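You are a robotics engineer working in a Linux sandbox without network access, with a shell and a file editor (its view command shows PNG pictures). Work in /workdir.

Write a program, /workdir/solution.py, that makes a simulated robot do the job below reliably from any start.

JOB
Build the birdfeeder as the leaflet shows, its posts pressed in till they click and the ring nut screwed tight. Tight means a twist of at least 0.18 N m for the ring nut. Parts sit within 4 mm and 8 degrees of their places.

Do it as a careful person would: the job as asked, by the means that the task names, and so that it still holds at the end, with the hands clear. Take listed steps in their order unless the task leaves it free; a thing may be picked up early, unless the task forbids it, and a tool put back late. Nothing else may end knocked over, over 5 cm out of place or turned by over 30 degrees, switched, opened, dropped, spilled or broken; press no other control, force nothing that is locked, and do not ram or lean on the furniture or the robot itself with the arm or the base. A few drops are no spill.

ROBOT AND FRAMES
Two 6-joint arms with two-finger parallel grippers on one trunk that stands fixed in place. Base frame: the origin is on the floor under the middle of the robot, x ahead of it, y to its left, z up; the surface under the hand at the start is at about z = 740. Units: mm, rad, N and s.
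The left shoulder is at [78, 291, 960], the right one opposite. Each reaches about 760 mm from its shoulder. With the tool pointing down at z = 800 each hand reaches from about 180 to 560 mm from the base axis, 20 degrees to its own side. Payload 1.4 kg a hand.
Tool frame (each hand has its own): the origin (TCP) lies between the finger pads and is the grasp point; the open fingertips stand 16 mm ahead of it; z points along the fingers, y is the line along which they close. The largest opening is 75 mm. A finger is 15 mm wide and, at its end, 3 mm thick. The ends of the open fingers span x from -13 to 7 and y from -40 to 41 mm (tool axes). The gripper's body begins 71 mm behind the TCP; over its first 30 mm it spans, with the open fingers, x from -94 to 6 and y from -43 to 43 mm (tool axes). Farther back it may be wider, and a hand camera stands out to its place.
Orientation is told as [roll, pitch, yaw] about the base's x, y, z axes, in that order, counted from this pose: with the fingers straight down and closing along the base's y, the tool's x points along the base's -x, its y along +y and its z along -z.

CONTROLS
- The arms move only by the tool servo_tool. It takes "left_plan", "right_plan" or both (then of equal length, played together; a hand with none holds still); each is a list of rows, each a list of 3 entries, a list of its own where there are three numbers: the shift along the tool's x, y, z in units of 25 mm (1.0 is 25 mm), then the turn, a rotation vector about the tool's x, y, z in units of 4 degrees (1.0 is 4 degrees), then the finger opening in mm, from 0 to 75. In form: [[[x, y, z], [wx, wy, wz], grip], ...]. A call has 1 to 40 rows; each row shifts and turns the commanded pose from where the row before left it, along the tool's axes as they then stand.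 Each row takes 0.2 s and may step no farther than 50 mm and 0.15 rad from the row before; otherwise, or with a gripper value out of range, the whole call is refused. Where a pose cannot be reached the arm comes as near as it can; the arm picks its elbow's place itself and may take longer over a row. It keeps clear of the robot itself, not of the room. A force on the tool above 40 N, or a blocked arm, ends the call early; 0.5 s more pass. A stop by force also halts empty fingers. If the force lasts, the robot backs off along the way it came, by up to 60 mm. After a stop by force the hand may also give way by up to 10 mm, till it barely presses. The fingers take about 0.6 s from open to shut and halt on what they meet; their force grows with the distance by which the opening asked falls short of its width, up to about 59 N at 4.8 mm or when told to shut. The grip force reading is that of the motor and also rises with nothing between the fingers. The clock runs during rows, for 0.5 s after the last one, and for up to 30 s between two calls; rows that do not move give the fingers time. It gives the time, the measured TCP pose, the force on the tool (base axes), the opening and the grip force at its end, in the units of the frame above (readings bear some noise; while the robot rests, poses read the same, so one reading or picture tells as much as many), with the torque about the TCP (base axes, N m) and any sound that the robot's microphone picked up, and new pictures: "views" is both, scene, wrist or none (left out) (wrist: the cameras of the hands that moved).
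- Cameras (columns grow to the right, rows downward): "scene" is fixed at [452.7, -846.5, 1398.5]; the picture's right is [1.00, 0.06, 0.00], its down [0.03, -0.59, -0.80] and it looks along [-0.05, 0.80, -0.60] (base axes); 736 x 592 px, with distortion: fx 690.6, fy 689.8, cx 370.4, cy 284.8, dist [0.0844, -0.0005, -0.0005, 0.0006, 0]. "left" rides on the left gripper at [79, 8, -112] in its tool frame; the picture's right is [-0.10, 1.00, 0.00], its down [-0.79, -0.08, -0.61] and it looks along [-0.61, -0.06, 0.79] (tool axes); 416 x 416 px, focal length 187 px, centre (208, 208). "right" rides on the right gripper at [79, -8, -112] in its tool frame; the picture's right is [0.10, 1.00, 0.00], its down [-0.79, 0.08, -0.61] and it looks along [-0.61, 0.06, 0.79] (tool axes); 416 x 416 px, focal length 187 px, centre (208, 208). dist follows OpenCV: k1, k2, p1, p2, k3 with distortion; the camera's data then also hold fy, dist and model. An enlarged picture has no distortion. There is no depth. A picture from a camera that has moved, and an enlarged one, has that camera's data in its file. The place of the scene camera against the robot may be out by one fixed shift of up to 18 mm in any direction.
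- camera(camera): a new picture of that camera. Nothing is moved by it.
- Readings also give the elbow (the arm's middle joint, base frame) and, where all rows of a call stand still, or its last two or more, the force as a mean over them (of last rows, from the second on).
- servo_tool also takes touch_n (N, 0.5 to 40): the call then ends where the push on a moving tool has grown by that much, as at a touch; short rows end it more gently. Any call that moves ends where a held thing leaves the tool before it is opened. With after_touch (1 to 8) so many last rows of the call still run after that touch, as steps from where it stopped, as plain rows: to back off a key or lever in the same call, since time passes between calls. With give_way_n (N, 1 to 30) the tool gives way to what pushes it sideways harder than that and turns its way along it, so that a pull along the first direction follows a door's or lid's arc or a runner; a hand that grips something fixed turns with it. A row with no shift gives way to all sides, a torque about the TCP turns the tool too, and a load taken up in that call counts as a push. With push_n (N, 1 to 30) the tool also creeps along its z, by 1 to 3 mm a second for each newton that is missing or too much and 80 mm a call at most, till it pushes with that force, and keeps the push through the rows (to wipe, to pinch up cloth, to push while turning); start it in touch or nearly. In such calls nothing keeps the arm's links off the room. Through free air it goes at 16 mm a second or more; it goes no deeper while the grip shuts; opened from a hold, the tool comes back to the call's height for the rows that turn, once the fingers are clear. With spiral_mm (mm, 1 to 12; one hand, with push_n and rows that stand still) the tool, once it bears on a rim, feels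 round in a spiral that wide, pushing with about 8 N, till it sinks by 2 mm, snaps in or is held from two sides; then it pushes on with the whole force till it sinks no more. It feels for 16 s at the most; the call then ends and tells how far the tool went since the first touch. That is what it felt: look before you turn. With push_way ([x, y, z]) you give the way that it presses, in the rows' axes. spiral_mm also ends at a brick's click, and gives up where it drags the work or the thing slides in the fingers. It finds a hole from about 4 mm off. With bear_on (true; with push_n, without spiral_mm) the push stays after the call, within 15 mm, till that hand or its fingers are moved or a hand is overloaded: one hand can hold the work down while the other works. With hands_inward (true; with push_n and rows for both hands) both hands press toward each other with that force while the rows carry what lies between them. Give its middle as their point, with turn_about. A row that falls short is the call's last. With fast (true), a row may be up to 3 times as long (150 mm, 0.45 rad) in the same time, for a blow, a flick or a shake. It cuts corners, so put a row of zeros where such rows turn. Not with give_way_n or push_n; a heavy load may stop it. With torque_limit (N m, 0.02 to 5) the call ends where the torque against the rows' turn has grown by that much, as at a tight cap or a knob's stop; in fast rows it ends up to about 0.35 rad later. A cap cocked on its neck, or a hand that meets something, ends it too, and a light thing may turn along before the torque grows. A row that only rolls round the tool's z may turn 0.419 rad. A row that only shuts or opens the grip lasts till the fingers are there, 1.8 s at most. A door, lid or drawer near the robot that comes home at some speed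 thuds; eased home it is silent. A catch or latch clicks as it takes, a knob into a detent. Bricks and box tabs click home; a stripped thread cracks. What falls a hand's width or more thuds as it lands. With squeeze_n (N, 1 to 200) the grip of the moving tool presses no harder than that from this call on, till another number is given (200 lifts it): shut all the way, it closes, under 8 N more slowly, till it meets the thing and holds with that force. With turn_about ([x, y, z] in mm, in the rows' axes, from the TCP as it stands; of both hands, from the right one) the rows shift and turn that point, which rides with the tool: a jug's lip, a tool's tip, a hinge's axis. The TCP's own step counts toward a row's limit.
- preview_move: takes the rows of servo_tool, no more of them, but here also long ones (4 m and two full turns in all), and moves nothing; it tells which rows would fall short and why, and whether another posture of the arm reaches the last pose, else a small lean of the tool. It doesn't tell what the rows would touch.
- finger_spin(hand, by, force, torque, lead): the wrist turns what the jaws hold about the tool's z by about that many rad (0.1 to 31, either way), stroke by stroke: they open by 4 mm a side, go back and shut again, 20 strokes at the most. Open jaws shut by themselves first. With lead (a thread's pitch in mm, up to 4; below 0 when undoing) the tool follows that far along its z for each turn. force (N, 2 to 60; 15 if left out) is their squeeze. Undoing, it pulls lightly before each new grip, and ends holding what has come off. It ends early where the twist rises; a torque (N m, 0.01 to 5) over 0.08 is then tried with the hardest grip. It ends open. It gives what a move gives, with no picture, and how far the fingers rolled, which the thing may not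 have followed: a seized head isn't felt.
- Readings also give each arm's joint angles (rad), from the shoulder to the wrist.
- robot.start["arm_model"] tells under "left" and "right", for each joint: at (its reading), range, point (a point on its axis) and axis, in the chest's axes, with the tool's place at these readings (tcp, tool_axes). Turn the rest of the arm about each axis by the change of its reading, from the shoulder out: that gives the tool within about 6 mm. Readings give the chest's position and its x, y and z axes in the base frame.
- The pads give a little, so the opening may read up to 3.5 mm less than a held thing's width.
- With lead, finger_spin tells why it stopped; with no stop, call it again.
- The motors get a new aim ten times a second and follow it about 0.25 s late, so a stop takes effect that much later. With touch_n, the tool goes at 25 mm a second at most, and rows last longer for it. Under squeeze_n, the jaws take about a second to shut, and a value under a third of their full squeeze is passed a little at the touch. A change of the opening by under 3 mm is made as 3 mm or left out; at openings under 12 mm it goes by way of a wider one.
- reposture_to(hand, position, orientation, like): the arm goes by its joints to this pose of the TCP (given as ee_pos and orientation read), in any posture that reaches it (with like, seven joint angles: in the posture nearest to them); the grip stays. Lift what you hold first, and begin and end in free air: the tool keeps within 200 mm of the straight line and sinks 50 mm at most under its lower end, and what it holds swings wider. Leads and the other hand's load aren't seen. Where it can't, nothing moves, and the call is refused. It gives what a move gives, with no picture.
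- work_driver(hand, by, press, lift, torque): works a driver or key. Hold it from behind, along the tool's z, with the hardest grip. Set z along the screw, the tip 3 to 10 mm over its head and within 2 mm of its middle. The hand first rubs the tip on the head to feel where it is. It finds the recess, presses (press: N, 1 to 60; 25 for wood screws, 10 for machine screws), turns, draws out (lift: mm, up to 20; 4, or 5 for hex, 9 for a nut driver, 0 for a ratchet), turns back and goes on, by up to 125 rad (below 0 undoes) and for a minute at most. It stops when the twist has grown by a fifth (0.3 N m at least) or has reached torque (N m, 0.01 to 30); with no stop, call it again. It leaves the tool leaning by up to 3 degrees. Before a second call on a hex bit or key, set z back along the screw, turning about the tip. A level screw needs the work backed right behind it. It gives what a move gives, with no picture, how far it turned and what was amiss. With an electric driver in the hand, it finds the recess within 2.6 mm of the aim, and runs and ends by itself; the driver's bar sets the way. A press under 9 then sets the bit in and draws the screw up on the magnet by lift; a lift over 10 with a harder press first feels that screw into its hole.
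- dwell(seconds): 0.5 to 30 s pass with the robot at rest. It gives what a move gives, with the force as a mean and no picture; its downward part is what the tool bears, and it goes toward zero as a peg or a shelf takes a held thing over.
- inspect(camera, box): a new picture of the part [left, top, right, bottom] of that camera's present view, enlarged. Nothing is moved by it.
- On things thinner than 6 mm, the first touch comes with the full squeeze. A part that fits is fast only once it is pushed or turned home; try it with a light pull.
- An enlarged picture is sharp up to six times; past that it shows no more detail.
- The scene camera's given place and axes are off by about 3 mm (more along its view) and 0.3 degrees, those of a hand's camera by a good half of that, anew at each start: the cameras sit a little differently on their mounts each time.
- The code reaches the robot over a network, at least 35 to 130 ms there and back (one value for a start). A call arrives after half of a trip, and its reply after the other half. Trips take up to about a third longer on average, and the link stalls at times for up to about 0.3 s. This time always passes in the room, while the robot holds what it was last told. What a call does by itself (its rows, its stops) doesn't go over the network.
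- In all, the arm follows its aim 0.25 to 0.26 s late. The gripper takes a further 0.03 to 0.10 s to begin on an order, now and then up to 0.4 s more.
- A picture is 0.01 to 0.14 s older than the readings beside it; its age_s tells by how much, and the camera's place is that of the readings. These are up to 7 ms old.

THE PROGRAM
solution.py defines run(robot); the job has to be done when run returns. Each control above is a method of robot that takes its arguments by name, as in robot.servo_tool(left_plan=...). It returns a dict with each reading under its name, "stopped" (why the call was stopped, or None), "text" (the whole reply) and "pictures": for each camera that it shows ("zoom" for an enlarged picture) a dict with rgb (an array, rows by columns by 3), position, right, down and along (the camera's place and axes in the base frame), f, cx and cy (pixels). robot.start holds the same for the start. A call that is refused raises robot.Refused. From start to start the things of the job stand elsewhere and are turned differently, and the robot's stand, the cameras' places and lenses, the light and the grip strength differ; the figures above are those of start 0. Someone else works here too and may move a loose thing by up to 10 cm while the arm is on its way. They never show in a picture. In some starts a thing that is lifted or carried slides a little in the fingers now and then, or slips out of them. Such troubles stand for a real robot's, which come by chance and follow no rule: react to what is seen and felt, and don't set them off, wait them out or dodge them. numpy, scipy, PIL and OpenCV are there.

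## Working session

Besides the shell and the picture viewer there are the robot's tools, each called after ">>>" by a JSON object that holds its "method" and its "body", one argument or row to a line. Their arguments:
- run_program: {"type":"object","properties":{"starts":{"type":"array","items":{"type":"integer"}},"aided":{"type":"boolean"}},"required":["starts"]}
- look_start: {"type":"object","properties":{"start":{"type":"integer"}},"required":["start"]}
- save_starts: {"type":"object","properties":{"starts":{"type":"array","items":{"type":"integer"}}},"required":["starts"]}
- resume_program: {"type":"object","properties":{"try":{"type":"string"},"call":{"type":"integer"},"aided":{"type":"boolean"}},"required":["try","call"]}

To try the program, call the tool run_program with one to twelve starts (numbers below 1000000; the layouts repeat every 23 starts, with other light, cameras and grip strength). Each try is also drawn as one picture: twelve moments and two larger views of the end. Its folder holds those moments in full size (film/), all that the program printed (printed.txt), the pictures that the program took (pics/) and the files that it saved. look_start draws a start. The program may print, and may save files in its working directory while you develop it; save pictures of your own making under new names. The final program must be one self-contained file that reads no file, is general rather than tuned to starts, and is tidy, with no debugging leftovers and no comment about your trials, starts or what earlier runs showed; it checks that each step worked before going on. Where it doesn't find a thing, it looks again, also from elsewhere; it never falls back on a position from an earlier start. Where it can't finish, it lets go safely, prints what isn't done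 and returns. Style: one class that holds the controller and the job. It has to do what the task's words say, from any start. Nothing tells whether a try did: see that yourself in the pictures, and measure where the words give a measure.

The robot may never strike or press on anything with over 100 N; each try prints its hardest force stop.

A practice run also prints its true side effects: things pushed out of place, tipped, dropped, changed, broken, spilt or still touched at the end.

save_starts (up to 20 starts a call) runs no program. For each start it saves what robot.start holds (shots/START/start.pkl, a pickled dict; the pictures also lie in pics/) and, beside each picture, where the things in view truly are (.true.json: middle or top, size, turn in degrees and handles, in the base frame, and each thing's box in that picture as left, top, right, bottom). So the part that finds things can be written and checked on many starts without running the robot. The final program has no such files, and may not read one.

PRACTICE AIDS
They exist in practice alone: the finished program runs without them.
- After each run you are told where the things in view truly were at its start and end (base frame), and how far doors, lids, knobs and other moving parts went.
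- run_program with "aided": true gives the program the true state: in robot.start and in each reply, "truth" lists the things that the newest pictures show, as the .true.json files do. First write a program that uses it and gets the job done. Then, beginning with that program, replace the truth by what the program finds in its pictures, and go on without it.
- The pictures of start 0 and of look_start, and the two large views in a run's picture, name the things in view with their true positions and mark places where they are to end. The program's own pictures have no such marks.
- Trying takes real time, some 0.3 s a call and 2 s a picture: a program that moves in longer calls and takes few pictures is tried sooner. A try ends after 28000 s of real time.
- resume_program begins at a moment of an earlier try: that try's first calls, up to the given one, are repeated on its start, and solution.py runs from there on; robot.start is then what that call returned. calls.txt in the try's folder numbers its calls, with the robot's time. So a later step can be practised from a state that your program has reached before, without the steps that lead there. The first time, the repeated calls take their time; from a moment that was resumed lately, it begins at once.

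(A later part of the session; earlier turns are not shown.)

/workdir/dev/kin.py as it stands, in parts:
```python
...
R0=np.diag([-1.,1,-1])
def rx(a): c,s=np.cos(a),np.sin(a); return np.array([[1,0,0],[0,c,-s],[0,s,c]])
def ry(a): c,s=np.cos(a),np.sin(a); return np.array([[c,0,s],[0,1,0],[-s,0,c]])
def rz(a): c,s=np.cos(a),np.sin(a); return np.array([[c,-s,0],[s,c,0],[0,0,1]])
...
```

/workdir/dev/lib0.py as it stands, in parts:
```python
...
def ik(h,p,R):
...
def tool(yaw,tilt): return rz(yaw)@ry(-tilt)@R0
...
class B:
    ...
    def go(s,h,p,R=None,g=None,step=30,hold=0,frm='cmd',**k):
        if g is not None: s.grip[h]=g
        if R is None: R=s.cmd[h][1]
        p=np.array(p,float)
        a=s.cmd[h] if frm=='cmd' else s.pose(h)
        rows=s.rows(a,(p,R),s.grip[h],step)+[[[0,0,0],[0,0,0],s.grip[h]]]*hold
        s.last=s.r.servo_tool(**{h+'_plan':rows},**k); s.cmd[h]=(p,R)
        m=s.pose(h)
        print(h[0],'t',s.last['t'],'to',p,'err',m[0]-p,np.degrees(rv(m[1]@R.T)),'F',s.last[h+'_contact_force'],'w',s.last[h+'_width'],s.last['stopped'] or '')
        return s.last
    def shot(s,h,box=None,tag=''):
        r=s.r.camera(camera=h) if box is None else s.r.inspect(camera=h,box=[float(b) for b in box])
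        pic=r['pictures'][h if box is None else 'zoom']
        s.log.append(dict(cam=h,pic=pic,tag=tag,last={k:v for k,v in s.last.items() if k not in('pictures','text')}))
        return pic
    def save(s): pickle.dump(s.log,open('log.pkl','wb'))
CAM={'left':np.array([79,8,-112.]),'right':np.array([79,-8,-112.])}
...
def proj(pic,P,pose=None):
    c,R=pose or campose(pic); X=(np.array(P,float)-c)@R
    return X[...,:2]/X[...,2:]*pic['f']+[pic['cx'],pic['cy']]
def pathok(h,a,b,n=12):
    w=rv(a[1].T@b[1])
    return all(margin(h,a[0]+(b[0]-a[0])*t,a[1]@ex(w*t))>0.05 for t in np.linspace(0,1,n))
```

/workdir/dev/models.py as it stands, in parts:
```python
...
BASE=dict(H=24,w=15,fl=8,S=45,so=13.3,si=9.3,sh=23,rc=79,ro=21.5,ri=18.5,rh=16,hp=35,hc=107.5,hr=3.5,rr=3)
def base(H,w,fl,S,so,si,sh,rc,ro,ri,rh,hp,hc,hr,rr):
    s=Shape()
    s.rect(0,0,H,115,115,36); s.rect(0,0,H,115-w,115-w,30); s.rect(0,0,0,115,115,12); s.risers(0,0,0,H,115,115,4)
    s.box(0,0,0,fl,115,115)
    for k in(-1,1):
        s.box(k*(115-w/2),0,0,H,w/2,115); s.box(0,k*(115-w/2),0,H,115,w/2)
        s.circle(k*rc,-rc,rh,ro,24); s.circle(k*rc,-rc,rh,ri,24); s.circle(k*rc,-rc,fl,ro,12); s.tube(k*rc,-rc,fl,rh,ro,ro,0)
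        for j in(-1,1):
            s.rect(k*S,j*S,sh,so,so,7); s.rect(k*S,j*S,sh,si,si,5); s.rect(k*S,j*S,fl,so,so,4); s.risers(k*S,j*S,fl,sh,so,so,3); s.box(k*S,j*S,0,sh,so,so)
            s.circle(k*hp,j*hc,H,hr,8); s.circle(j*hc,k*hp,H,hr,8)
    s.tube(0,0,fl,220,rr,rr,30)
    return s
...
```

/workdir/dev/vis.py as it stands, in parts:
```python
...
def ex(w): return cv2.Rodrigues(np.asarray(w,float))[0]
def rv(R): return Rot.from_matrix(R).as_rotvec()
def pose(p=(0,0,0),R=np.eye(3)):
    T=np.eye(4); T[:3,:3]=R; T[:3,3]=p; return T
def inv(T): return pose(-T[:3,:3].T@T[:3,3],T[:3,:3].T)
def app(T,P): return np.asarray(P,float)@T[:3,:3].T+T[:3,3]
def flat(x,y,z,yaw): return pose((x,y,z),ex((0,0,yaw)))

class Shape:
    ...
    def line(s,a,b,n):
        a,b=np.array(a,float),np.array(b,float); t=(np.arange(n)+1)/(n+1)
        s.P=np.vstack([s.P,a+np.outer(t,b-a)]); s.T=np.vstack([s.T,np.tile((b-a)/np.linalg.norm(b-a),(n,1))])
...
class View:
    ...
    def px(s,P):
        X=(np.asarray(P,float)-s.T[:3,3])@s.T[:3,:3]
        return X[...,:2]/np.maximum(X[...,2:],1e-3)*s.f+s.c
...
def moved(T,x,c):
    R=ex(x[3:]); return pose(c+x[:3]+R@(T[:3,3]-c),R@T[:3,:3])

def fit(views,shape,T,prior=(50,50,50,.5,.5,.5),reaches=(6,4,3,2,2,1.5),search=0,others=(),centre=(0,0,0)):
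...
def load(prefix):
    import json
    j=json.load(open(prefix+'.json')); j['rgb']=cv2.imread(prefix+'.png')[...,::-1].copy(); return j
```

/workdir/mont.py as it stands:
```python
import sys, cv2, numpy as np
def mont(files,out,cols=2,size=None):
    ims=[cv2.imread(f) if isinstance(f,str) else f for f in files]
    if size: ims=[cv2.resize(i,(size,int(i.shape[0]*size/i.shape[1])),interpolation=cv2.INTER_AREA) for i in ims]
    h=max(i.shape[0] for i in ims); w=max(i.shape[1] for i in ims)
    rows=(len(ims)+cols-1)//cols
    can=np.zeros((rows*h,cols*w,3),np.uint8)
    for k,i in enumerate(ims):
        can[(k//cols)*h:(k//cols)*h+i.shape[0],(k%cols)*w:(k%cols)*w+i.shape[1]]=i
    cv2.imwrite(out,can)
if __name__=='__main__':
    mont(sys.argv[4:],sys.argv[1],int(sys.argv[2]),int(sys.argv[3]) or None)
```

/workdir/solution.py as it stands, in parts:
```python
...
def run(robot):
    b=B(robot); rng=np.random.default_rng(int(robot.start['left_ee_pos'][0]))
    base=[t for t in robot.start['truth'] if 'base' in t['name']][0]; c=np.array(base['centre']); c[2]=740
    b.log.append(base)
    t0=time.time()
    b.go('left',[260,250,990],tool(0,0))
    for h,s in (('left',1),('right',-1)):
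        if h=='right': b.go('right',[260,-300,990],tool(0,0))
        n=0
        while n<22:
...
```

View /workdir/pics/a.png

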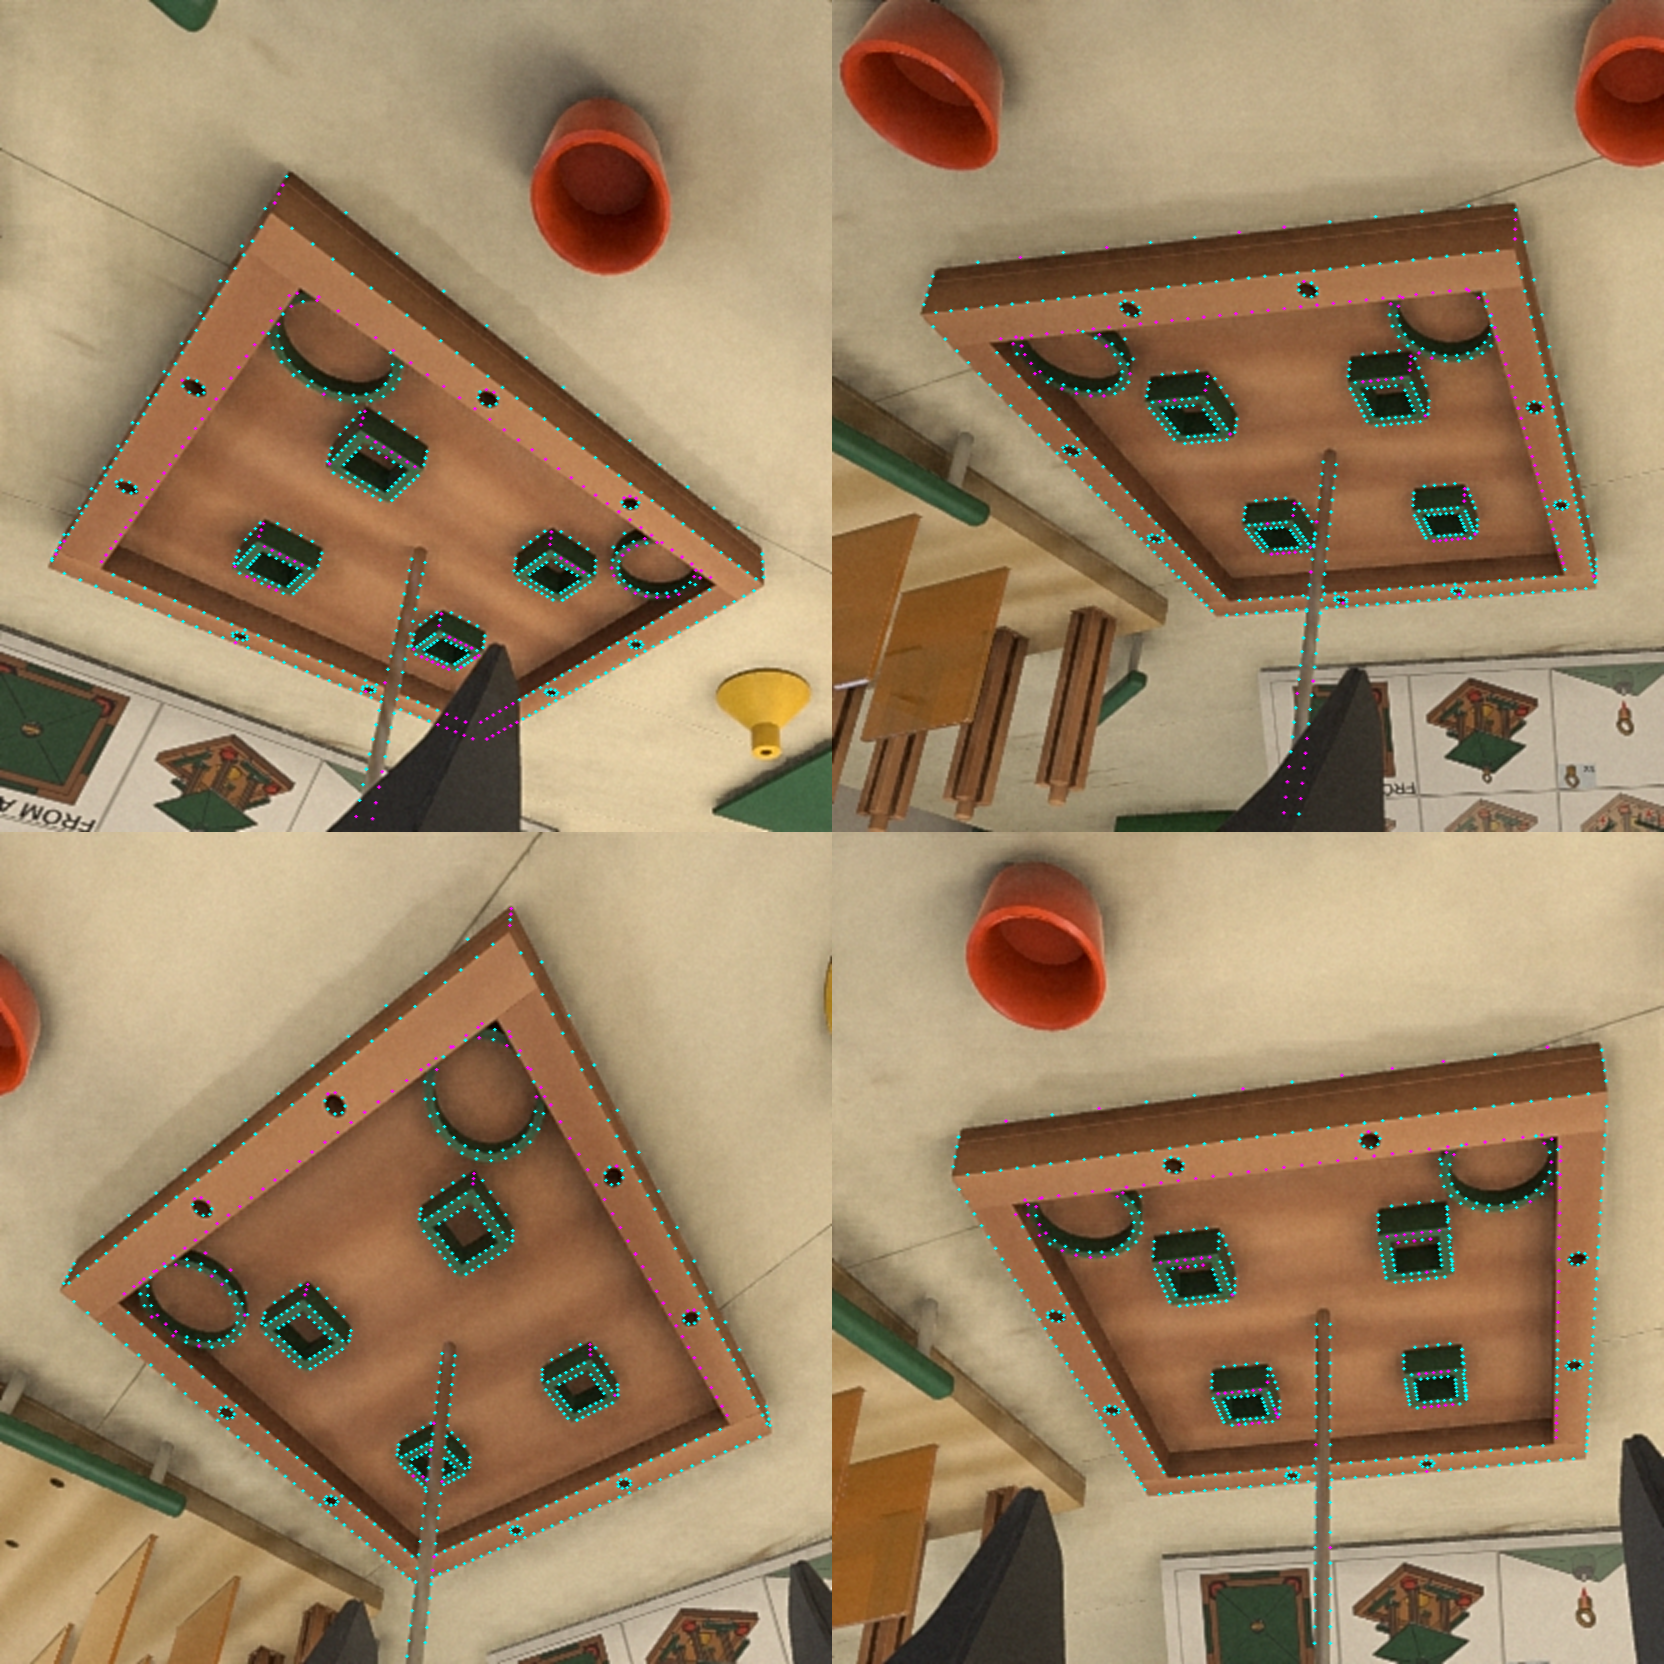

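```bash
cd /workdir; sed -i 's/^BASE=.*/BASE=dict(H=24,w=16,fl=8.5,S=45,so=13.4,si=9.4,sh=21.9,rc=79,ro=21.4,ri=18.4,rh=16.1,hp=35,hc=107,hr=3.3,rr=2.9)/; s/s.rect(0,0,0,115,115,12)/s.rect(0,0,0.8,115,115,12)/' dev/models.py
cat > /tmp/t.py <<'E'
import sys,pickle,time; sys.path.insert(0,'/workdir/dev'); sys.path.insert(0,'/workdir')
from models import *
sh=base(**BASE); D={}
for run in ('007_start1','007_start2','007_start6'):
    L=pickle.load(open(f'runs/{run}/log.pkl','rb')); b=L[0]; T0=flat(*b['centre'][:2],740,np.radians(b['yaw'])); L=L[1:]
    for a,z in zip(L[::2],L[1::2]):
        v=View(a['pic']); v2=View(z['pic'])
        T,q,rms,_=fit([v],sh,T0,search=16,reaches=(4,3,3,2,2,1.5))
        T,q2,rms2,H=fit([v2],sh,T,reaches=(4,3,2,2,1.5))
        if q2<0.65: continue
        h=z['cam']; l=z['last']
        D.setdefault((run,h),[]).append(dict(q=np.array(l[h+'_joint angles'])[[0,1,3,4,5,6]],read=v2.read,true=T0@inv(T)@v2.read,T0=T0,F=l[h+'_contact_force'],p=l[h+'_ee_pos'],o=l[h+'_orientation'],H=H))
pickle.dump(D,open('/tmp/D.pkl','wb'))
for k,d in D.items():
    print(k,len(d))
    if '1' in k[0]:
      for e in d[:8]:
        E=e['true']@inv(e['read']); p=np.array(e['p'])
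        print('  q',e['q'],'dp',app(E,p)-p,'dr',np.degrees(rv(E[:3,:3])))
E
python3 /tmp/t.py
cat > /tmp/u.py <<'E'
import sys,pickle; sys.path.insert(0,'/workdir/dev')
from vis import *
from kin import fk,ik,R0,rx,ry,rz
from scipy.optimize import least_squares
D=pickle.load(open('/tmp/D.pkl','rb'))
def chain(h,q):
    s=1 if h=='left' else -1
    p0=np.array([60,300*s,960.]);A=rz(-s*q[0]); p1=p0+A@[20,0,0]
    B=A@ry(q[1]); p2=p1+B@[0,0,264]
    C=B@ry(q[2]-np.pi/2); p3=p2+C@[245,0,60]
    Dd=C@ry(q[3]-np.pi/2); p4=p3+Dd@[0,0,-74]
    E=Dd@rx(s*(q[4]-np.pi/2))@rz(s*q[5])
    P=np.array([p0,p1,p2,p3,p4,p4]); X=np.array([[0,0,-s],A[:,1],A[:,1],A[:,1],s*Dd[:,0],s*E[:,2]])
    cm=[(p1+p2)/2,(p2+p3)/2,p3+Dd@[20,0,-50],p4+E@[0,0,-70]]; m=[1.4,1.0,0.45,0.9]; own=[1,2,3,5]
    tau=np.array([sum(mm*X[j]@np.cross((c-P[j])/1000,[0,0,-9.81]) for c,mm,o in zip(cm,m,own) if o>=j) for j in range(6)])
    return P,X,tau
for k,d in D.items():
  h=k[1]
  for e in d:
    R=Rot.from_euler('xyz',e['o']).as_matrix()@R0; e['tool']=pose(e['p'],R); e['P'],e['X'],e['tau']=chain(h,e['q'])
  mount=inv(d[0]['tool'])@d[0]['read']
  for name,use in (('off',0),('off+sag',1),('+gain',2),('+lash',3)):
    def res(x,full=False):
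        out=[]
        for e in d:
            dq=x[:6]+(use>=1)*x[6:12]*e['tau']+(use==2)*x[21:27]*(e['q']-[0,0.3,1.6,1,1.57,0])+(use==3)*x[21:27]*np.tanh(e['tau']/0.03)
            dq=np.radians(dq); E=np.eye(4)
            for j in range(6):
                Rj=ex(e['X'][j]*dq[j]); E=E@pose(e['P'][j]-Rj@e['P'][j],Rj)
            cam=E@e['read']@pose(x[12:15],ex(np.radians(x[15:18])))
            true=moved(e['T0'],np.r_[x[18:20],0,0,0,np.radians(x[20])],e['T0'][:3,3])@inv(e['T0'])@e['true']
            Er=true@inv(cam); p=np.array(e['p'])
            out.append(np.r_[app(Er,p)-p,np.degrees(rv(Er[:3,:3]))*3])
        if full: return np.array(out)
        return np.r_[np.ravel(out),x[:12]*0.05,x[12:15]/4,x[15:18]*2,x[18:21],x[21:]*0.05]
    x=least_squares(res,np.zeros(27)).x; r=res(x,True)
    print(k,name,'rms',np.sqrt((r**2).mean(0))/[1,1,1,3,3,3])
    if use in(1,2,3): print('      off',x[:6],'sag',x[7:11],'cam',x[12:18],x[21:] if use>1 else '')
E
python3 /tmp/u.py
```

```text
('007_start1', 'left') 22
  q [0.84 0.19 1.76 1.17 1.99 1.52] dp [-7.17 -6.21 -1.36] dr [-1.94  0.32  2.31]
  q [ 0.05 -0.35  2.05  0.93  1.47 -0.19] dp [-7.83 -1.98  1.76] dr [-2.4  -0.81  1.25]
  q [ 0.22  0.41  1.16  1.27  1.43 -0.45] dp [-5.49  2.92  2.2 ] dr [-2.25 -0.25  2.03]
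  q [ 0.58 -0.41  2.04  1.06  1.69  0.24] dp [-8.5  -3.01  0.75] dr [-2.31  0.2   1.47]
  q [ 0.05  0.22  1.62  1.33  1.36 -1.72] dp [-1.65  2.05  2.33] dr [-2.08 -0.72  2.42]
  q [ 0.2   0.25  1.87  0.39  1.33 -0.32] dp [-6.91  4.1   2.36] dr [-2.34 -0.04  1.1 ]
  q [-0.4   0.24  1.94  0.71  0.72 -1.24] dp [-6.01  5.21  3.76] dr [-2.37 -0.83  1.63]
  q [ 0.35 -0.3   2.1   0.93  1.45 -0.27] dp [-7.49 -1.03  1.42] dr [-2.26 -0.05  1.44]
('007_start1', 'right') 21
  q [ 0.4   0.26  1.73  0.55  1.43 -0.2 ] dp [ 2.85 -1.51 -4.1 ] dr [-2.66 -1.17  2.02]
  q [ 0.55  0.63  1.07  1.36  1.41 -1.12] dp [ 2.89  0.41 -4.12] dr [-1.35 -1.17  3.  ]
  q [1.04 0.36 1.29 1.2  1.86 0.79] dp [ 0.4  -1.89 -6.47] dr [-2.66 -1.33  2.83]
  q [ 0.77 -0.23  2.3   0.34  1.97  0.41] dp [ 2.74 -2.5  -3.36] dr [-3.3  -1.03  1.94]
  q [1.09 0.51 1.25 1.39 2.18 1.58] dp [ 0.04 -1.5  -5.35] dr [-2.76 -0.43  2.75]
  q [0.64 0.53 0.95 1.42 1.62 0.22] dp [ 1.39 -0.62 -4.33] dr [-2.21 -0.99  2.93]
  q [ 0.23 -0.49  2.42  0.54  1.36 -0.26] dp [ 3.27 -2.05 -3.21] dr [-2.61 -1.2   2.04]
  q [ 0.37  0.28  1.39  1.18  1.41 -0.48] dp [ 2.81 -0.91 -3.34] dr [-1.93 -1.14  2.65]
('007_start2', 'left') 20
('007_start2', 'right') 21
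('007_start6', 'left') 18
('007_start6', 'right') 20
('007_start1', 'left') off rms [0.35 0.53 1.06 0.14 0.15 0.09]
('007_start1', 'left') off+sag rms [0.4  0.53 1.01 0.14 0.11 0.1 ]
      off [-0.66 -0.41  1.23 -1.03 -2.    1.17] sag [ 0.03 -0.15  0.28 -0.19] cam [ 0.94 -1.79 -5.39 -0.31  0.17  0.07] 
('007_start1', 'left') +gain rms [0.32 0.52 0.95 0.15 0.12 0.11]
      off [-0.83  0.43  1.14 -0.85 -1.99  1.14] sag [-0.12 -0.1   0.34  1.15] cam [ 0.94 -2.05 -4.58 -0.34  0.14  0.05] [ 0.42  1.16 -0.23 -0.19  0.82  0.16]
('007_start1', 'left') +lash rms [0.4  0.53 1.01 0.14 0.11 0.1 ]
      off [-0.66 -0.2   0.62 -0.89 -2.    1.17] sag [ 0.03 -0.16  0.29 -0.2 ] cam [ 0.94 -1.79 -5.38 -0.31  0.17  0.07] [-0.   -0.2   0.62 -0.14  0.    0.  ]
('007_start1', 'right') off rms [0.59 0.52 1.21 0.24 0.19 0.21]
('007_start1', 'right') off+sag rms [0.55 0.53 1.19 0.23 0.14 0.22]
      off [ 0.52  0.3  -1.12  0.08  1.14 -2.88] sag [ 0.02  0.2  -0.08 -0.88] cam [ 1.22 -2.03  1.14  0.19 -0.38 -0.34] 
('007_start1', 'right') +gain rms [0.56 0.55 1.18 0.23 0.13 0.2 ]
      off [ 0.49  0.44 -1.34 -0.04  1.15 -2.91] sag [-0.01  0.25 -0.07 -2.87] cam [ 1.16 -2.05  1.06  0.31 -0.35 -0.31] [ 0.07  0.24 -0.03  0.01 -0.9  -0.16]
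('007_start1', 'right') +lash rms [0.52 0.51 1.17 0.23 0.15 0.21]
      off [ 0.53  0.16 -0.5  -2.13  1.13 -2.88] sag [ 0.02  0.17  0.01 -1.26] cam [ 1.21 -2.03  1.4   0.1  -0.38 -0.34] [-0.    0.16 -0.5   2.22  0.17  0.  ]
('007_start2', 'left') off rms [0.85 1.08 0.72 0.14 0.12 0.12]
('007_start2', 'left') off+sag rms [0.57 1.06 0.77 0.13 0.16 0.12]
      off [-0.1   0.56 -1.92  3.3   1.44 -1.24] sag [-0.01  0.27  0.75 -0.01] cam [ 0.01 -0.87 -0.15 -0.12 -0.09 -0.05] 
('007_start2', 'left') +gain rms [0.64 0.84 0.59 0.16 0.2  0.27]
      off [ 0.13  6.68 -7.7   3.67  1.26 -1.36] sag [-0.8   1.32 -0.42  0.3 ] cam [-0.34 -1.11 -0.79 -0.12  0.05  0.07] [-0.78  5.6   0.21 -0.19 -0.17 -0.31]
('007_start2', 'left') +lash rms [0.58 1.04 0.75 0.13 0.16 0.13]
      off [-0.08  0.27 -1.02  3.26  1.45 -1.22] sag [-0.01  0.3   0.6   0.18] cam [ 0.03 -0.76 -0.38 -0.04 -0.09 -0.06] [ 0.    0.27 -1.02  0.03 -0.13  0.  ]
('007_start2', 'right') off rms [0.36 0.47 1.02 0.24 0.14 0.14]
('007_start2', 'right') off+sag rms [0.39 0.5  0.84 0.22 0.11 0.14]
      off [ 0.2  -0.37 -2.96 -0.47  0.28  0.56] sag [ 0.04  0.62 -0.34  0.14] cam [ 3.21 -1.24 -1.73  0.09 -0.23 -0.31] 
('007_start2', 'right') +gain rms [0.39 0.49 0.8  0.2  0.1  0.15]
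      off [ 0.07  0.35 -3.87 -0.63  0.41  0.43] sag [-0.07  0.83 -0.27 -2.77] cam [ 3.08 -1.25 -1.71  0.18 -0.13 -0.22] [ 0.21  0.86 -0.09  0.09 -1.27 -0.12]
('007_start2', 'right') +lash rms [0.4  0.49 0.84 0.21 0.11 0.13]
      off [ 0.2  -0.18 -1.51 -0.27  0.3   0.56] sag [ 0.04  0.63 -0.38  0.24] cam [ 3.19 -1.24 -1.8   0.12 -0.23 -0.31] [ 0.   -0.18 -1.51 -0.2  -0.07  0.  ]
('007_start6', 'left') off rms [1.05 0.8  1.05 0.17 0.16 0.11]
('007_start6', 'left') off+sag rms [0.73 0.88 1.01 0.18 0.14 0.11]
      off [ 0.37  0.77 -2.91  1.21  1.3  -3.45] sag [-0.    0.46  0.49  0.46] cam [-1.2   1.84  3.58 -0.09  0.22  0.26] 
('007_start6', 'left') +gain rms [0.75 0.73 0.94 0.15 0.17 0.17]
      off [ 0.77  0.21 -1.83  0.74  1.32 -3.47] sag [0.13 0.21 0.87 0.  ] cam [-1.06  2.49  1.89 -0.14  0.21  0.24] [-0.65 -1.35 -0.06  0.45 -0.48 -0.21]
('007_start6', 'left') +lash rms [0.61 0.84 1.01 0.15 0.16 0.1 ]
      off [ 0.36  0.44 -1.52  1.21  1.33 -3.55] sag [-0.01  0.46  0.14  1.14] cam [-1.04  1.7   3.48  0.    0.14  0.19] [-0.    0.44 -1.52  0.19 -0.27  0.  ]
('007_start6', 'right') off rms [0.73 0.46 1.06 0.24 0.22 0.13]
('007_start6', 'right') off+sag rms [0.61 0.57 0.95 0.23 0.14 0.13]
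      off [-0.49 -0.56  0.12 -0.95 -0.75  3.8 ] sag [ 0.06  0.08  0.4  -0.23] cam [ 1.66 -1.28 -3.04 -0.27 -0.17 -0.2 ] 
('007_start6', 'right') +gain rms [0.48 0.46 0.85 0.2  0.13 0.17]
      off [-0.67 -2.59  1.73 -1.66 -0.59  3.9 ] sag [ 0.28 -0.09  1.05  0.35] cam [ 1.23 -0.16 -3.42 -0.26 -0.08 -0.12] [ 0.49 -1.65 -0.27  0.56  0.73  0.17]
('007_start6', 'right') +lash rms [0.47 0.53 0.95 0.21 0.12 0.13]
      off [-0.47 -0.28  0.08 -1.17 -0.73  3.81] sag [ 0.05  0.11  0.12 -0.44] cam [ 1.58 -0.73 -3.32 -0.31 -0.17 -0.19] [ 0.   -0.28  0.08  0.23  0.07  0.  ]
```

```bash
cd /workdir; sed -i "s/        print(h\[0\],'t'/        log(h[0],'t'/" dev/lib0.py; cat >> dev/lib0.py <<'E'
def log(*a):
    with open('log.txt','a') as f: print(*a,file=f)
def lookR(h,eye,tgt,yaw=None,off=0.35):
    v=np.array(tgt,float)-eye; az=np.arctan2(v[1],v[0]); dep=np.arctan2(np.hypot(v[0],v[1]),-v[2])
    R=tool(az,dep-0.657+off); return np.array(eye)-R@CAM[h],R
E
cat dev/lib0.py - > solution.py <<'E'
def run(robot):
    b=B(robot); sc=robot.start['pictures']['scene']; h='left'
    p=np.array([330,330,960.]); v=p+[0,0,70]-sc['position']; v/=np.linalg.norm(v)
    dn=np.array([0,0,-1.]); dn-=v*(dn@v); dn/=np.linalg.norm(dn); side=np.cross(v,dn)
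    def zoom(c,r):
        uv=proj(sc,c); b.shot('scene',[uv[0]-r*1.25,uv[1]-r,uv[0]+r*1.25,uv[1]+r])
    for y,x in ((-v,None),(None,v),(None,-v)):
        z=dn
        if y is None: y=np.cross(z,x)
        else: x=np.cross(y,z)
        R=np.c_[x,y,z]
        log(ik(h,p,R))
        b.go(h,p,tool(0,0)); 
        for g in (75,0):
            b.go(h,p,R,g=g,hold=4)
            zoom(p+R@[-20,0,-50],75)
        zoom(p+R@[-20,0,-130],150)
    b.go(h,[330,330,900],tool(0,0))
    for g in (75,50,30,18,3,0):
        b.go(h,[330,330,900],g=g,hold=4); b.shot(h); b.shot(h,[208-70,130,208+70,270])
    b.go(h,[330,330,980],g=75)
    tr=robot.start['truth']
    for nm,r in (('cone',50),('frame',100),('roof',130),('washer',25),('cup',35)):
        t=[t for t in tr if nm in t['name']][0]; c=np.array(t['centre'])
        for a,dep in ((-0.6,0.5),(0.5,0.8),(0,0.25)):
            az=np.arctan2(c[1]-300,c[0]-60)+a
            for D in (230,260,290,320):
                eye=c+D*np.array([-np.cos(az)*np.sin(dep),-np.sin(az)*np.sin(dep),np.cos(dep)])
                pp,R=lookR(h,eye,c,off=0.45)
                if pp[2]>860 and pp[0]>200 and pathok(h,b.cmd[h],(pp,R)):
                    b.go(h,pp,R,hold=1); pic=b.shot(h,tag='full'); uv=proj(pic,c); k=r*187/D+14
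                    b.shot(h,np.clip([uv[0]-k,uv[1]-k,uv[0]+k,uv[1]+k],0,416),nm); b.log[-1]['truth']=t
                    break
    b.save()
E
```

```text
(no output)
```

>>> {"method": "run_program", "body": {
  "starts": [11],
  "aided": true
}}

```text
start 11: the program crashed; ended at 7 s after 6 calls; force stops 0; side effects: none; picture: runs/008_start11/film.png
truly, at the start (base frame, mm): birdfeeder base middle [415.0, 9.0, 851.0], turned -89.0 degrees; seed cone middle [369.0, 177.0, 761.0], turned -167.0 degrees; amber pane middle [428.0, -225.0, 798.0], turned -89.0 degrees; bird perch middle [263.0, -76.0, 761.0], turned 101.0 degrees; amber pane middle [430.0, -349.0, 798.0], turned -89.0 degrees; bird perch middle [544.0, -250.0, 761.0], turned 92.0 degrees; amber pane middle [376.0, -226.0, 798.0], turned -89.0 degrees; bird perch middle [415.0, -504.0, 761.0], turned -79.0 degrees; amber pane middle [378.0, -350.0, 798.0], turned -89.0 degrees; bird perch middle [221.0, -413.0, 761.0], turned 36.0 degrees; jelly cup middle [281.0, 177.0, 753.0], turned 175.0 degrees; jelly cup middle [590.0, 200.0, 753.0], turned 13.0 degrees; top frame middle [298.0, 367.0, 746.0], turned -61.0 degrees; birdfeeder roof middle [533.0, 365.0, 773.0], turned -109.0 degrees; roof washer middle [221.0, 159.0, 742.0], turned -169.0 degrees; corner post middle [484.0, -181.0, 812.0], turned -89.0 degrees
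truly, at the end (base frame, mm): birdfeeder base middle [415.0, 9.0, 851.0], turned -89.0 degrees; seed cone middle [369.0, 177.0, 761.0], turned -167.0 degrees; amber pane middle [428.0, -225.0, 798.0], turned -89.0 degrees; bird perch middle [263.0, -76.0, 761.0], turned 101.0 degrees; amber pane middle [430.0, -349.0, 798.0], turned -89.0 degrees; bird perch middle [544.0, -250.0, 761.0], turned 92.0 degrees; amber pane middle [376.0, -226.0, 798.0], turned -89.0 degrees; bird perch middle [415.0, -504.0, 761.0], turned -79.0 degrees; amber pane middle [378.0, -350.0, 798.0], turned -89.0 degrees; bird perch middle [221.0, -413.0, 761.0], turned 36.0 degrees; jelly cup middle [281.0, 177.0, 753.0], turned 175.0 degrees; jelly cup middle [590.0, 200.0, 753.0], turned 13.0 degrees; top frame middle [298.0, 367.0, 746.0], turned -61.0 degrees; birdfeeder roof middle [533.0, 365.0, 773.0], turned -109.0 degrees; roof washer middle [221.0, 159.0, 742.0], turned -169.0 degrees; corner post middle [484.0, -181.0, 812.0], turned -89.0 degrees
Traceback (most recent call last):
  File "solution.py", line 94, in run
    zoom(p+R@[-20,0,-130],150)
    ~~~~^^^^^^^^^^^^^^^^^^^^^^
  File "solution.py", line 83, in zoom
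    uv=proj(sc,c); b.shot('scene',[uv[0]-r*1.25,uv[1]-r,uv[0]+r*1.25,uv[1]+r])
                   ~~~~~~^^^^^^^^^^^^^^^^^^^^^^^^^^^^^^^^^^^^^^^^^^^^^^^^^^^^^
  File "solution.py", line 60, in shot
    r=s.r.camera(camera=h) if box is None else s.r.inspect(camera=h,box=[float(b) for b in box])
                                               ~~~~~~~~~~~^^^^^^^^^^^^^^^^^^^^^^^^^^^^^^^^^^^^^^
Refused: -15.666713900224238 is not a number from 0 to 592
```

```bash
cd /workdir; sed -i "s/box=\[float(b) for b in box\])/box=[float(b) for b in np.clip(box,0,[736,592,736,592] if h=='scene' else 416)])/" dev/lib0.py solution.py; sed -i 's/p=np.array(\[330,330,960.\])/p=np.array([330,330,900.])/' solution.py
```

```text
(no output)
```

>>> {"method": "run_program", "body": {
  "starts": [11],
  "aided": true
}}

```text
start 11: the program ran to its end; ended at 78 s after 77 calls; force stops 0; side effects: none; picture: runs/009_start11/film.png
truly, at the start (base frame, mm): birdfeeder base middle [415.0, 9.0, 851.0], turned -89.0 degrees; seed cone middle [369.0, 177.0, 761.0], turned -167.0 degrees; amber pane middle [428.0, -225.0, 798.0], turned -89.0 degrees; bird perch middle [263.0, -76.0, 761.0], turned 101.0 degrees; amber pane middle [430.0, -349.0, 798.0], turned -89.0 degrees; bird perch middle [544.0, -250.0, 761.0], turned 92.0 degrees; amber pane middle [376.0, -226.0, 798.0], turned -89.0 degrees; bird perch middle [415.0, -504.0, 761.0], turned -79.0 degrees; amber pane middle [378.0, -350.0, 798.0], turned -89.0 degrees; bird perch middle [221.0, -413.0, 761.0], turned 36.0 degrees; jelly cup middle [281.0, 177.0, 753.0], turned 175.0 degrees; jelly cup middle [590.0, 200.0, 753.0], turned 13.0 degrees; top frame middle [298.0, 367.0, 746.0], turned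 -61.0 degrees; birdfeeder roof middle [533.0, 365.0, 773.0], turned -109.0 degrees; roof washer middle [221.0, 159.0, 742.0], turned -169.0 degrees; corner post middle [484.0, -181.0, 812.0], turned -89.0 degrees
truly, at the end (base frame, mm): birdfeeder base middle [415.0, 9.0, 851.0], turned -89.0 degrees; seed cone middle [369.0, 177.0, 761.0], turned -167.0 degrees; amber pane middle [428.0, -225.0, 798.0], turned -89.0 degrees; bird perch middle [263.0, -76.0, 761.0], turned 101.0 degrees; amber pane middle [430.0, -349.0, 798.0], turned -89.0 degrees; bird perch middle [544.0, -250.0, 761.0], turned 92.0 degrees; amber pane middle [376.0, -226.0, 798.0], turned -89.0 degrees; bird perch middle [415.0, -504.0, 761.0], turned -79.0 degrees; amber pane middle [378.0, -350.0, 798.0], turned -89.0 degrees; bird perch middle [221.0, -413.0, 761.0], turned 36.0 degrees; jelly cup middle [281.0, 177.0, 753.0], turned 175.0 degrees; jelly cup middle [590.0, 200.0, 753.0], turned 13.0 degrees; top frame middle [298.0, 367.0, 746.0], turned -61.0 degrees; birdfeeder roof middle [533.0, 365.0, 773.0], turned -109.0 degrees; roof washer middle [221.0, 159.0, 742.0], turned -169.0 degrees; corner post middle [484.0, -181.0, 812.0], turned -89.0 degrees
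```

```bash
cd /workdir; cat runs/009*/log.txt | head -16; cat > /tmp/t.py <<'E'
import sys,pickle,time,glob; sys.path.insert(0,'/workdir/dev'); sys.path.insert(0,'/workdir')
from models import *
from kin import R0
import mont
L=pickle.load(open(glob.glob('runs/009*/log.pkl')[0],'rb')); ims=[]
for l in L[:9]:
    v=View(l['pic']); a=l['last']; T=pose(a['left_ee_pos'],Rot.from_euler('xyz',a['left_orientation']).as_matrix()@R0)
    eye=app(inv(T),v.T[:3,3]); ax=0 if abs(eye[1])>abs(eye[0]) else 1
    u,z=np.meshgrid(np.arange(-130,110,0.4),np.arange(-230,30,0.4)); P=np.zeros(u.shape+(3,)); P[...,ax]=u; P[...,2]=z
    if ax==1: P[...,0]=-20
    m=v.px(app(T,P)).astype(np.float32); im=cv2.remap(v.rgb[...,::-1].copy(),m,None,cv2.INTER_CUBIC); im=(255*(im/255.)**0.55).astype(np.uint8)
    for k in range(-120,110,20): cv2.line(im,(int((k+130)/.4),0),(int((k+130)/.4),650),(0,255,0) if k else (0,0,255),1); cv2.putText(im,str(k),(int((k+130)/.4)+2,645),0,0.4,(0,0,255))
    for k in range(-220,30,20): cv2.line(im,(0,int((k+230)/.4)),(600,int((k+230)/.4)),(0,255,0) if k else (0,0,255),1); cv2.putText(im,str(k),(0,int((k+230)/.4)-2),0,0.4,(0,0,255))
    ims.append(im)
mont.mont([ims[i] for i in (2,3,5,1,6,7)],'pics/a.png',3)
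E
python3 /tmp/t.py
```

```text
[0.04 0.26 1.89 1.06 1.87 0.2 ]
l t 2.6 to [330. 330. 900.] err [-3.5  0.7  1. ] [0.11 0.29 0.17] F [-4.9, 0.1, -0.4] w 75.0 
l t 4.6 to [330. 330. 900.] err [ 0.1 -0.3  0.6] [-0.21 -0.44 -0.14] F [-2.3, 0.4, 0.2] w 75.0 
l t 6.7 to [330. 330. 900.] err [-1.2  0.  -0.1] [-0.14 -0.14 -0.14] F [2.2, -0.2, 0.8] w 0.0 
[-0.08  0.05  2.07  1.04  1.88  1.64]
l t 8.2 to [330. 330. 900.] err [-0.8  0.2  1. ] [0.11 0.11 0.4 ] F [2.0, 0.3, -0.6] w 0.0 
l t 12.6 to [330. 330. 900.] err [ 0.3 -0.8 -0.8] [-0.04 -0.01 -0.24] F [2.3, 0.5, 0.2] w 75.0 
l t 15.1 to [330. 330. 900.] err [ 0.7  0.3 -0.6] [-0.1  -0.02 -0.07] F [0.4, -0.3, 0.3] w 0.0 
[ 0.21  0.18  2.04  1.03  1.86 -1.19]
l t 18.9 to [330. 330. 900.] err [0.5 0.6 0.4] [ 0.12 -0.17  0.4 ] F [-3.7, -0.2, 0.0] w 0.0 
l t 22.9 to [330. 330. 900.] err [-0.7 -0.5  0.1] [-0.16  0.36  0.26] F [3.2, 0.3, -0.1] w 75.0 
l t 25.1 to [330. 330. 900.] err [-0.9  0.1  0.6] [-0.16  0.36  0.14] F [-0.3, 0.3, 0.0] w 0.0 
l t 28.5 to [330. 330. 900.] err [-0.7  0.4  0.7] [ 0.12  0.4  -0.52] F [1.1, 0.8, -1.0] w 0.0 
l t 30.5 to [330. 330. 900.] err [-0.1 -0.2  0.6] [ 0.23  0.23 -0.12] F [0.1, 0.4, 0.1] w 75.0 
l t 32.5 to [330. 330. 900.] err [ 0.  -0.2  0.5] [ 0.23  0.23 -0.12] F [-0.1, 0.6, 0.3] w 49.9 
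l t 34.5 to [330. 330. 900.] err [ 0.  -0.1  0.5] [ 0.23  0.23 -0.12] F [-0.5, -0.5, 0.1] w 30.1 
```

View /workdir/pics/a.png

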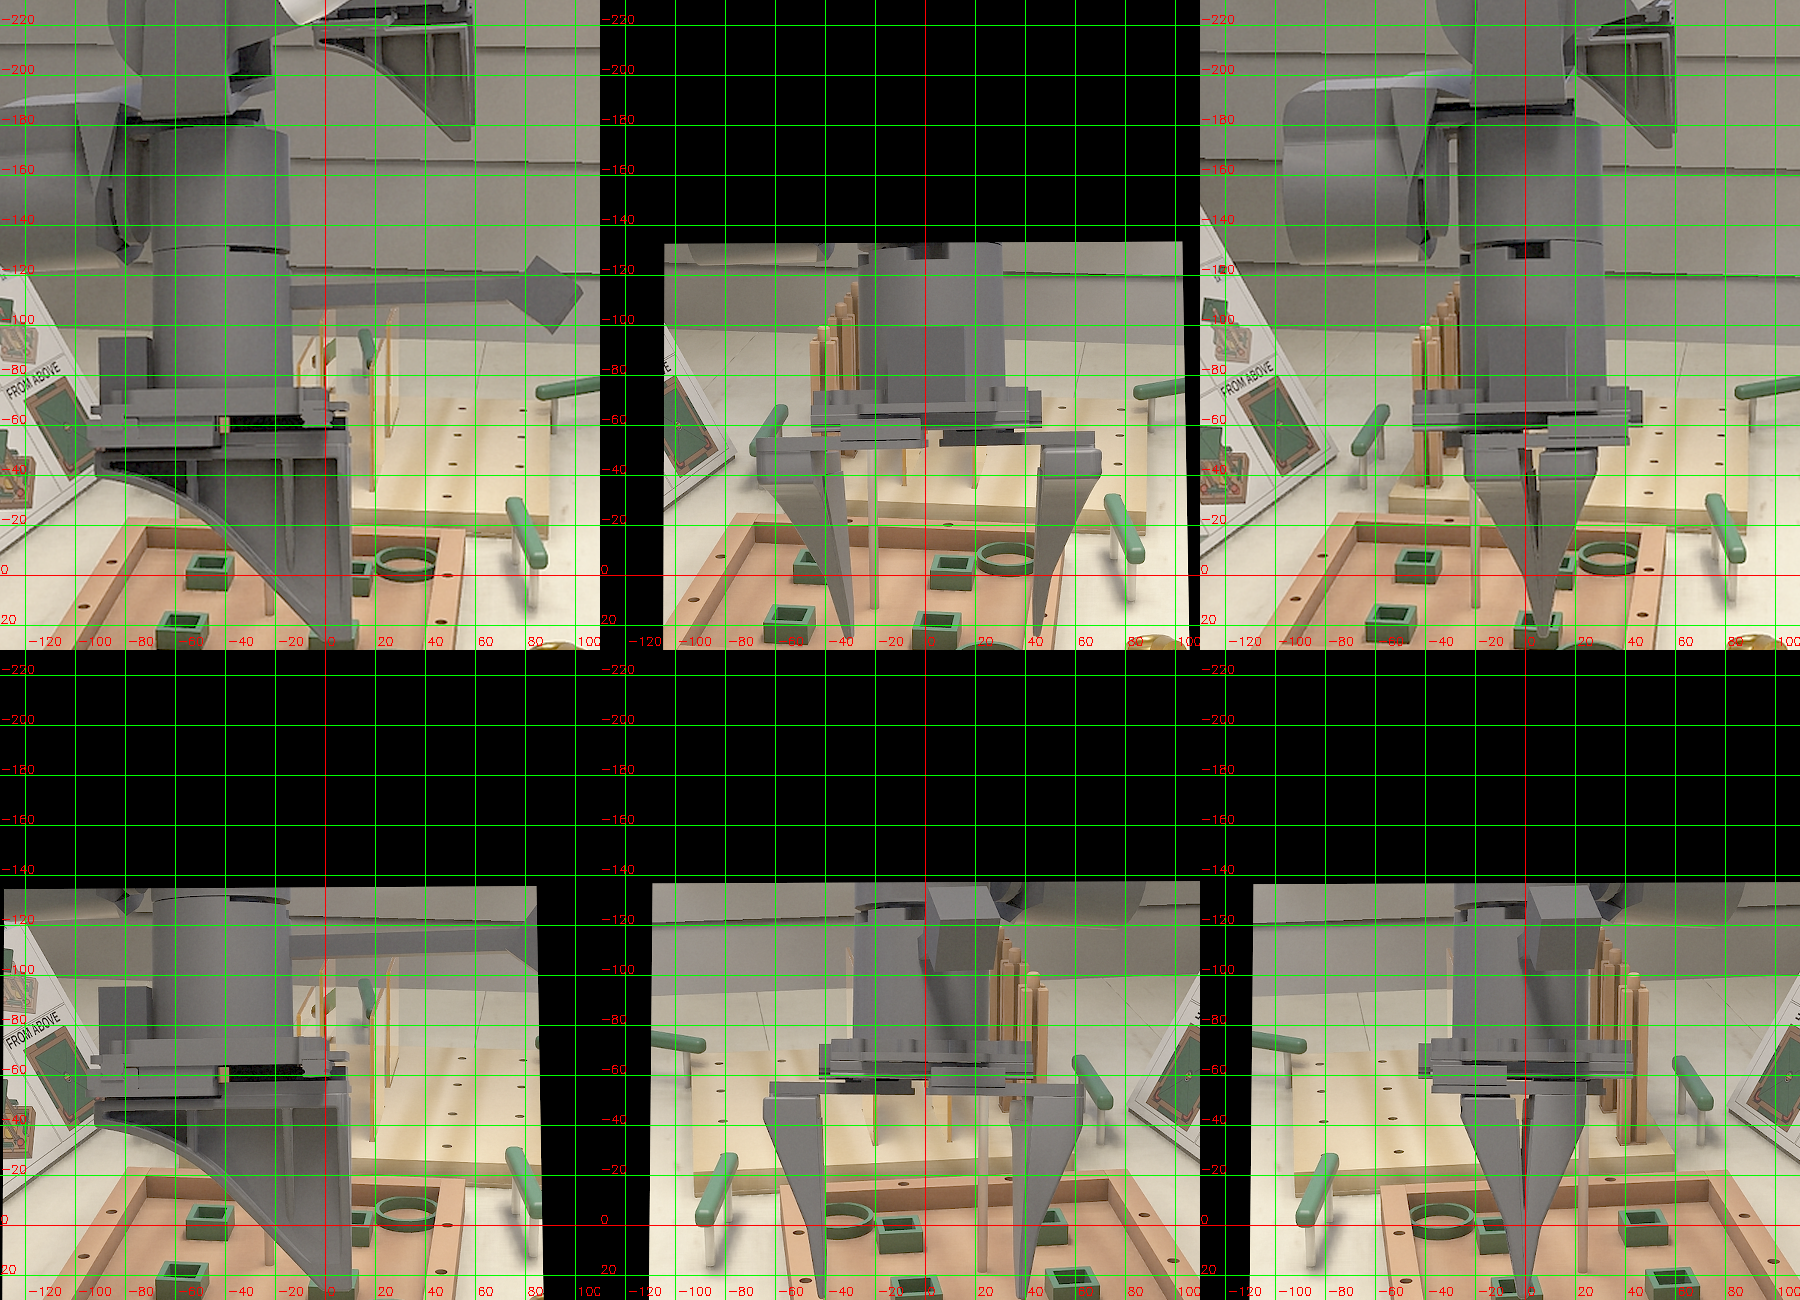

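```bash
cd /workdir; python3 -c "
import pickle, mont, glob
L=pickle.load(open(glob.glob('runs/009*/log.pkl')[0],'rb'))
print([l['tag'] for l in L])
ims=[l['pic']['rgb'][...,::-1] for l in L[9:21]]
z=[l['pic']['rgb'][...,::-1] for l in L[21:] if l['tag']!='full']
mont.mont([ims[1],ims[7],ims[11],ims[6]]+[z[i] for i in (0,1,3,4,6,7,9,11)],'pics/a.png',4)"
```

```text
['', '', '', '', '', '', '', '', '', '', '', '', '', '', '', '', '', '', '', '', '', 'full', 'cone', 'full', 'cone', 'full', 'cone', 'full', 'frame', 'full', 'frame', 'full', 'frame', 'full', 'roof', 'full', 'roof', 'full', 'washer', 'full', 'washer', 'full', 'cup', 'full', 'cup', 'full', 'cup']
```

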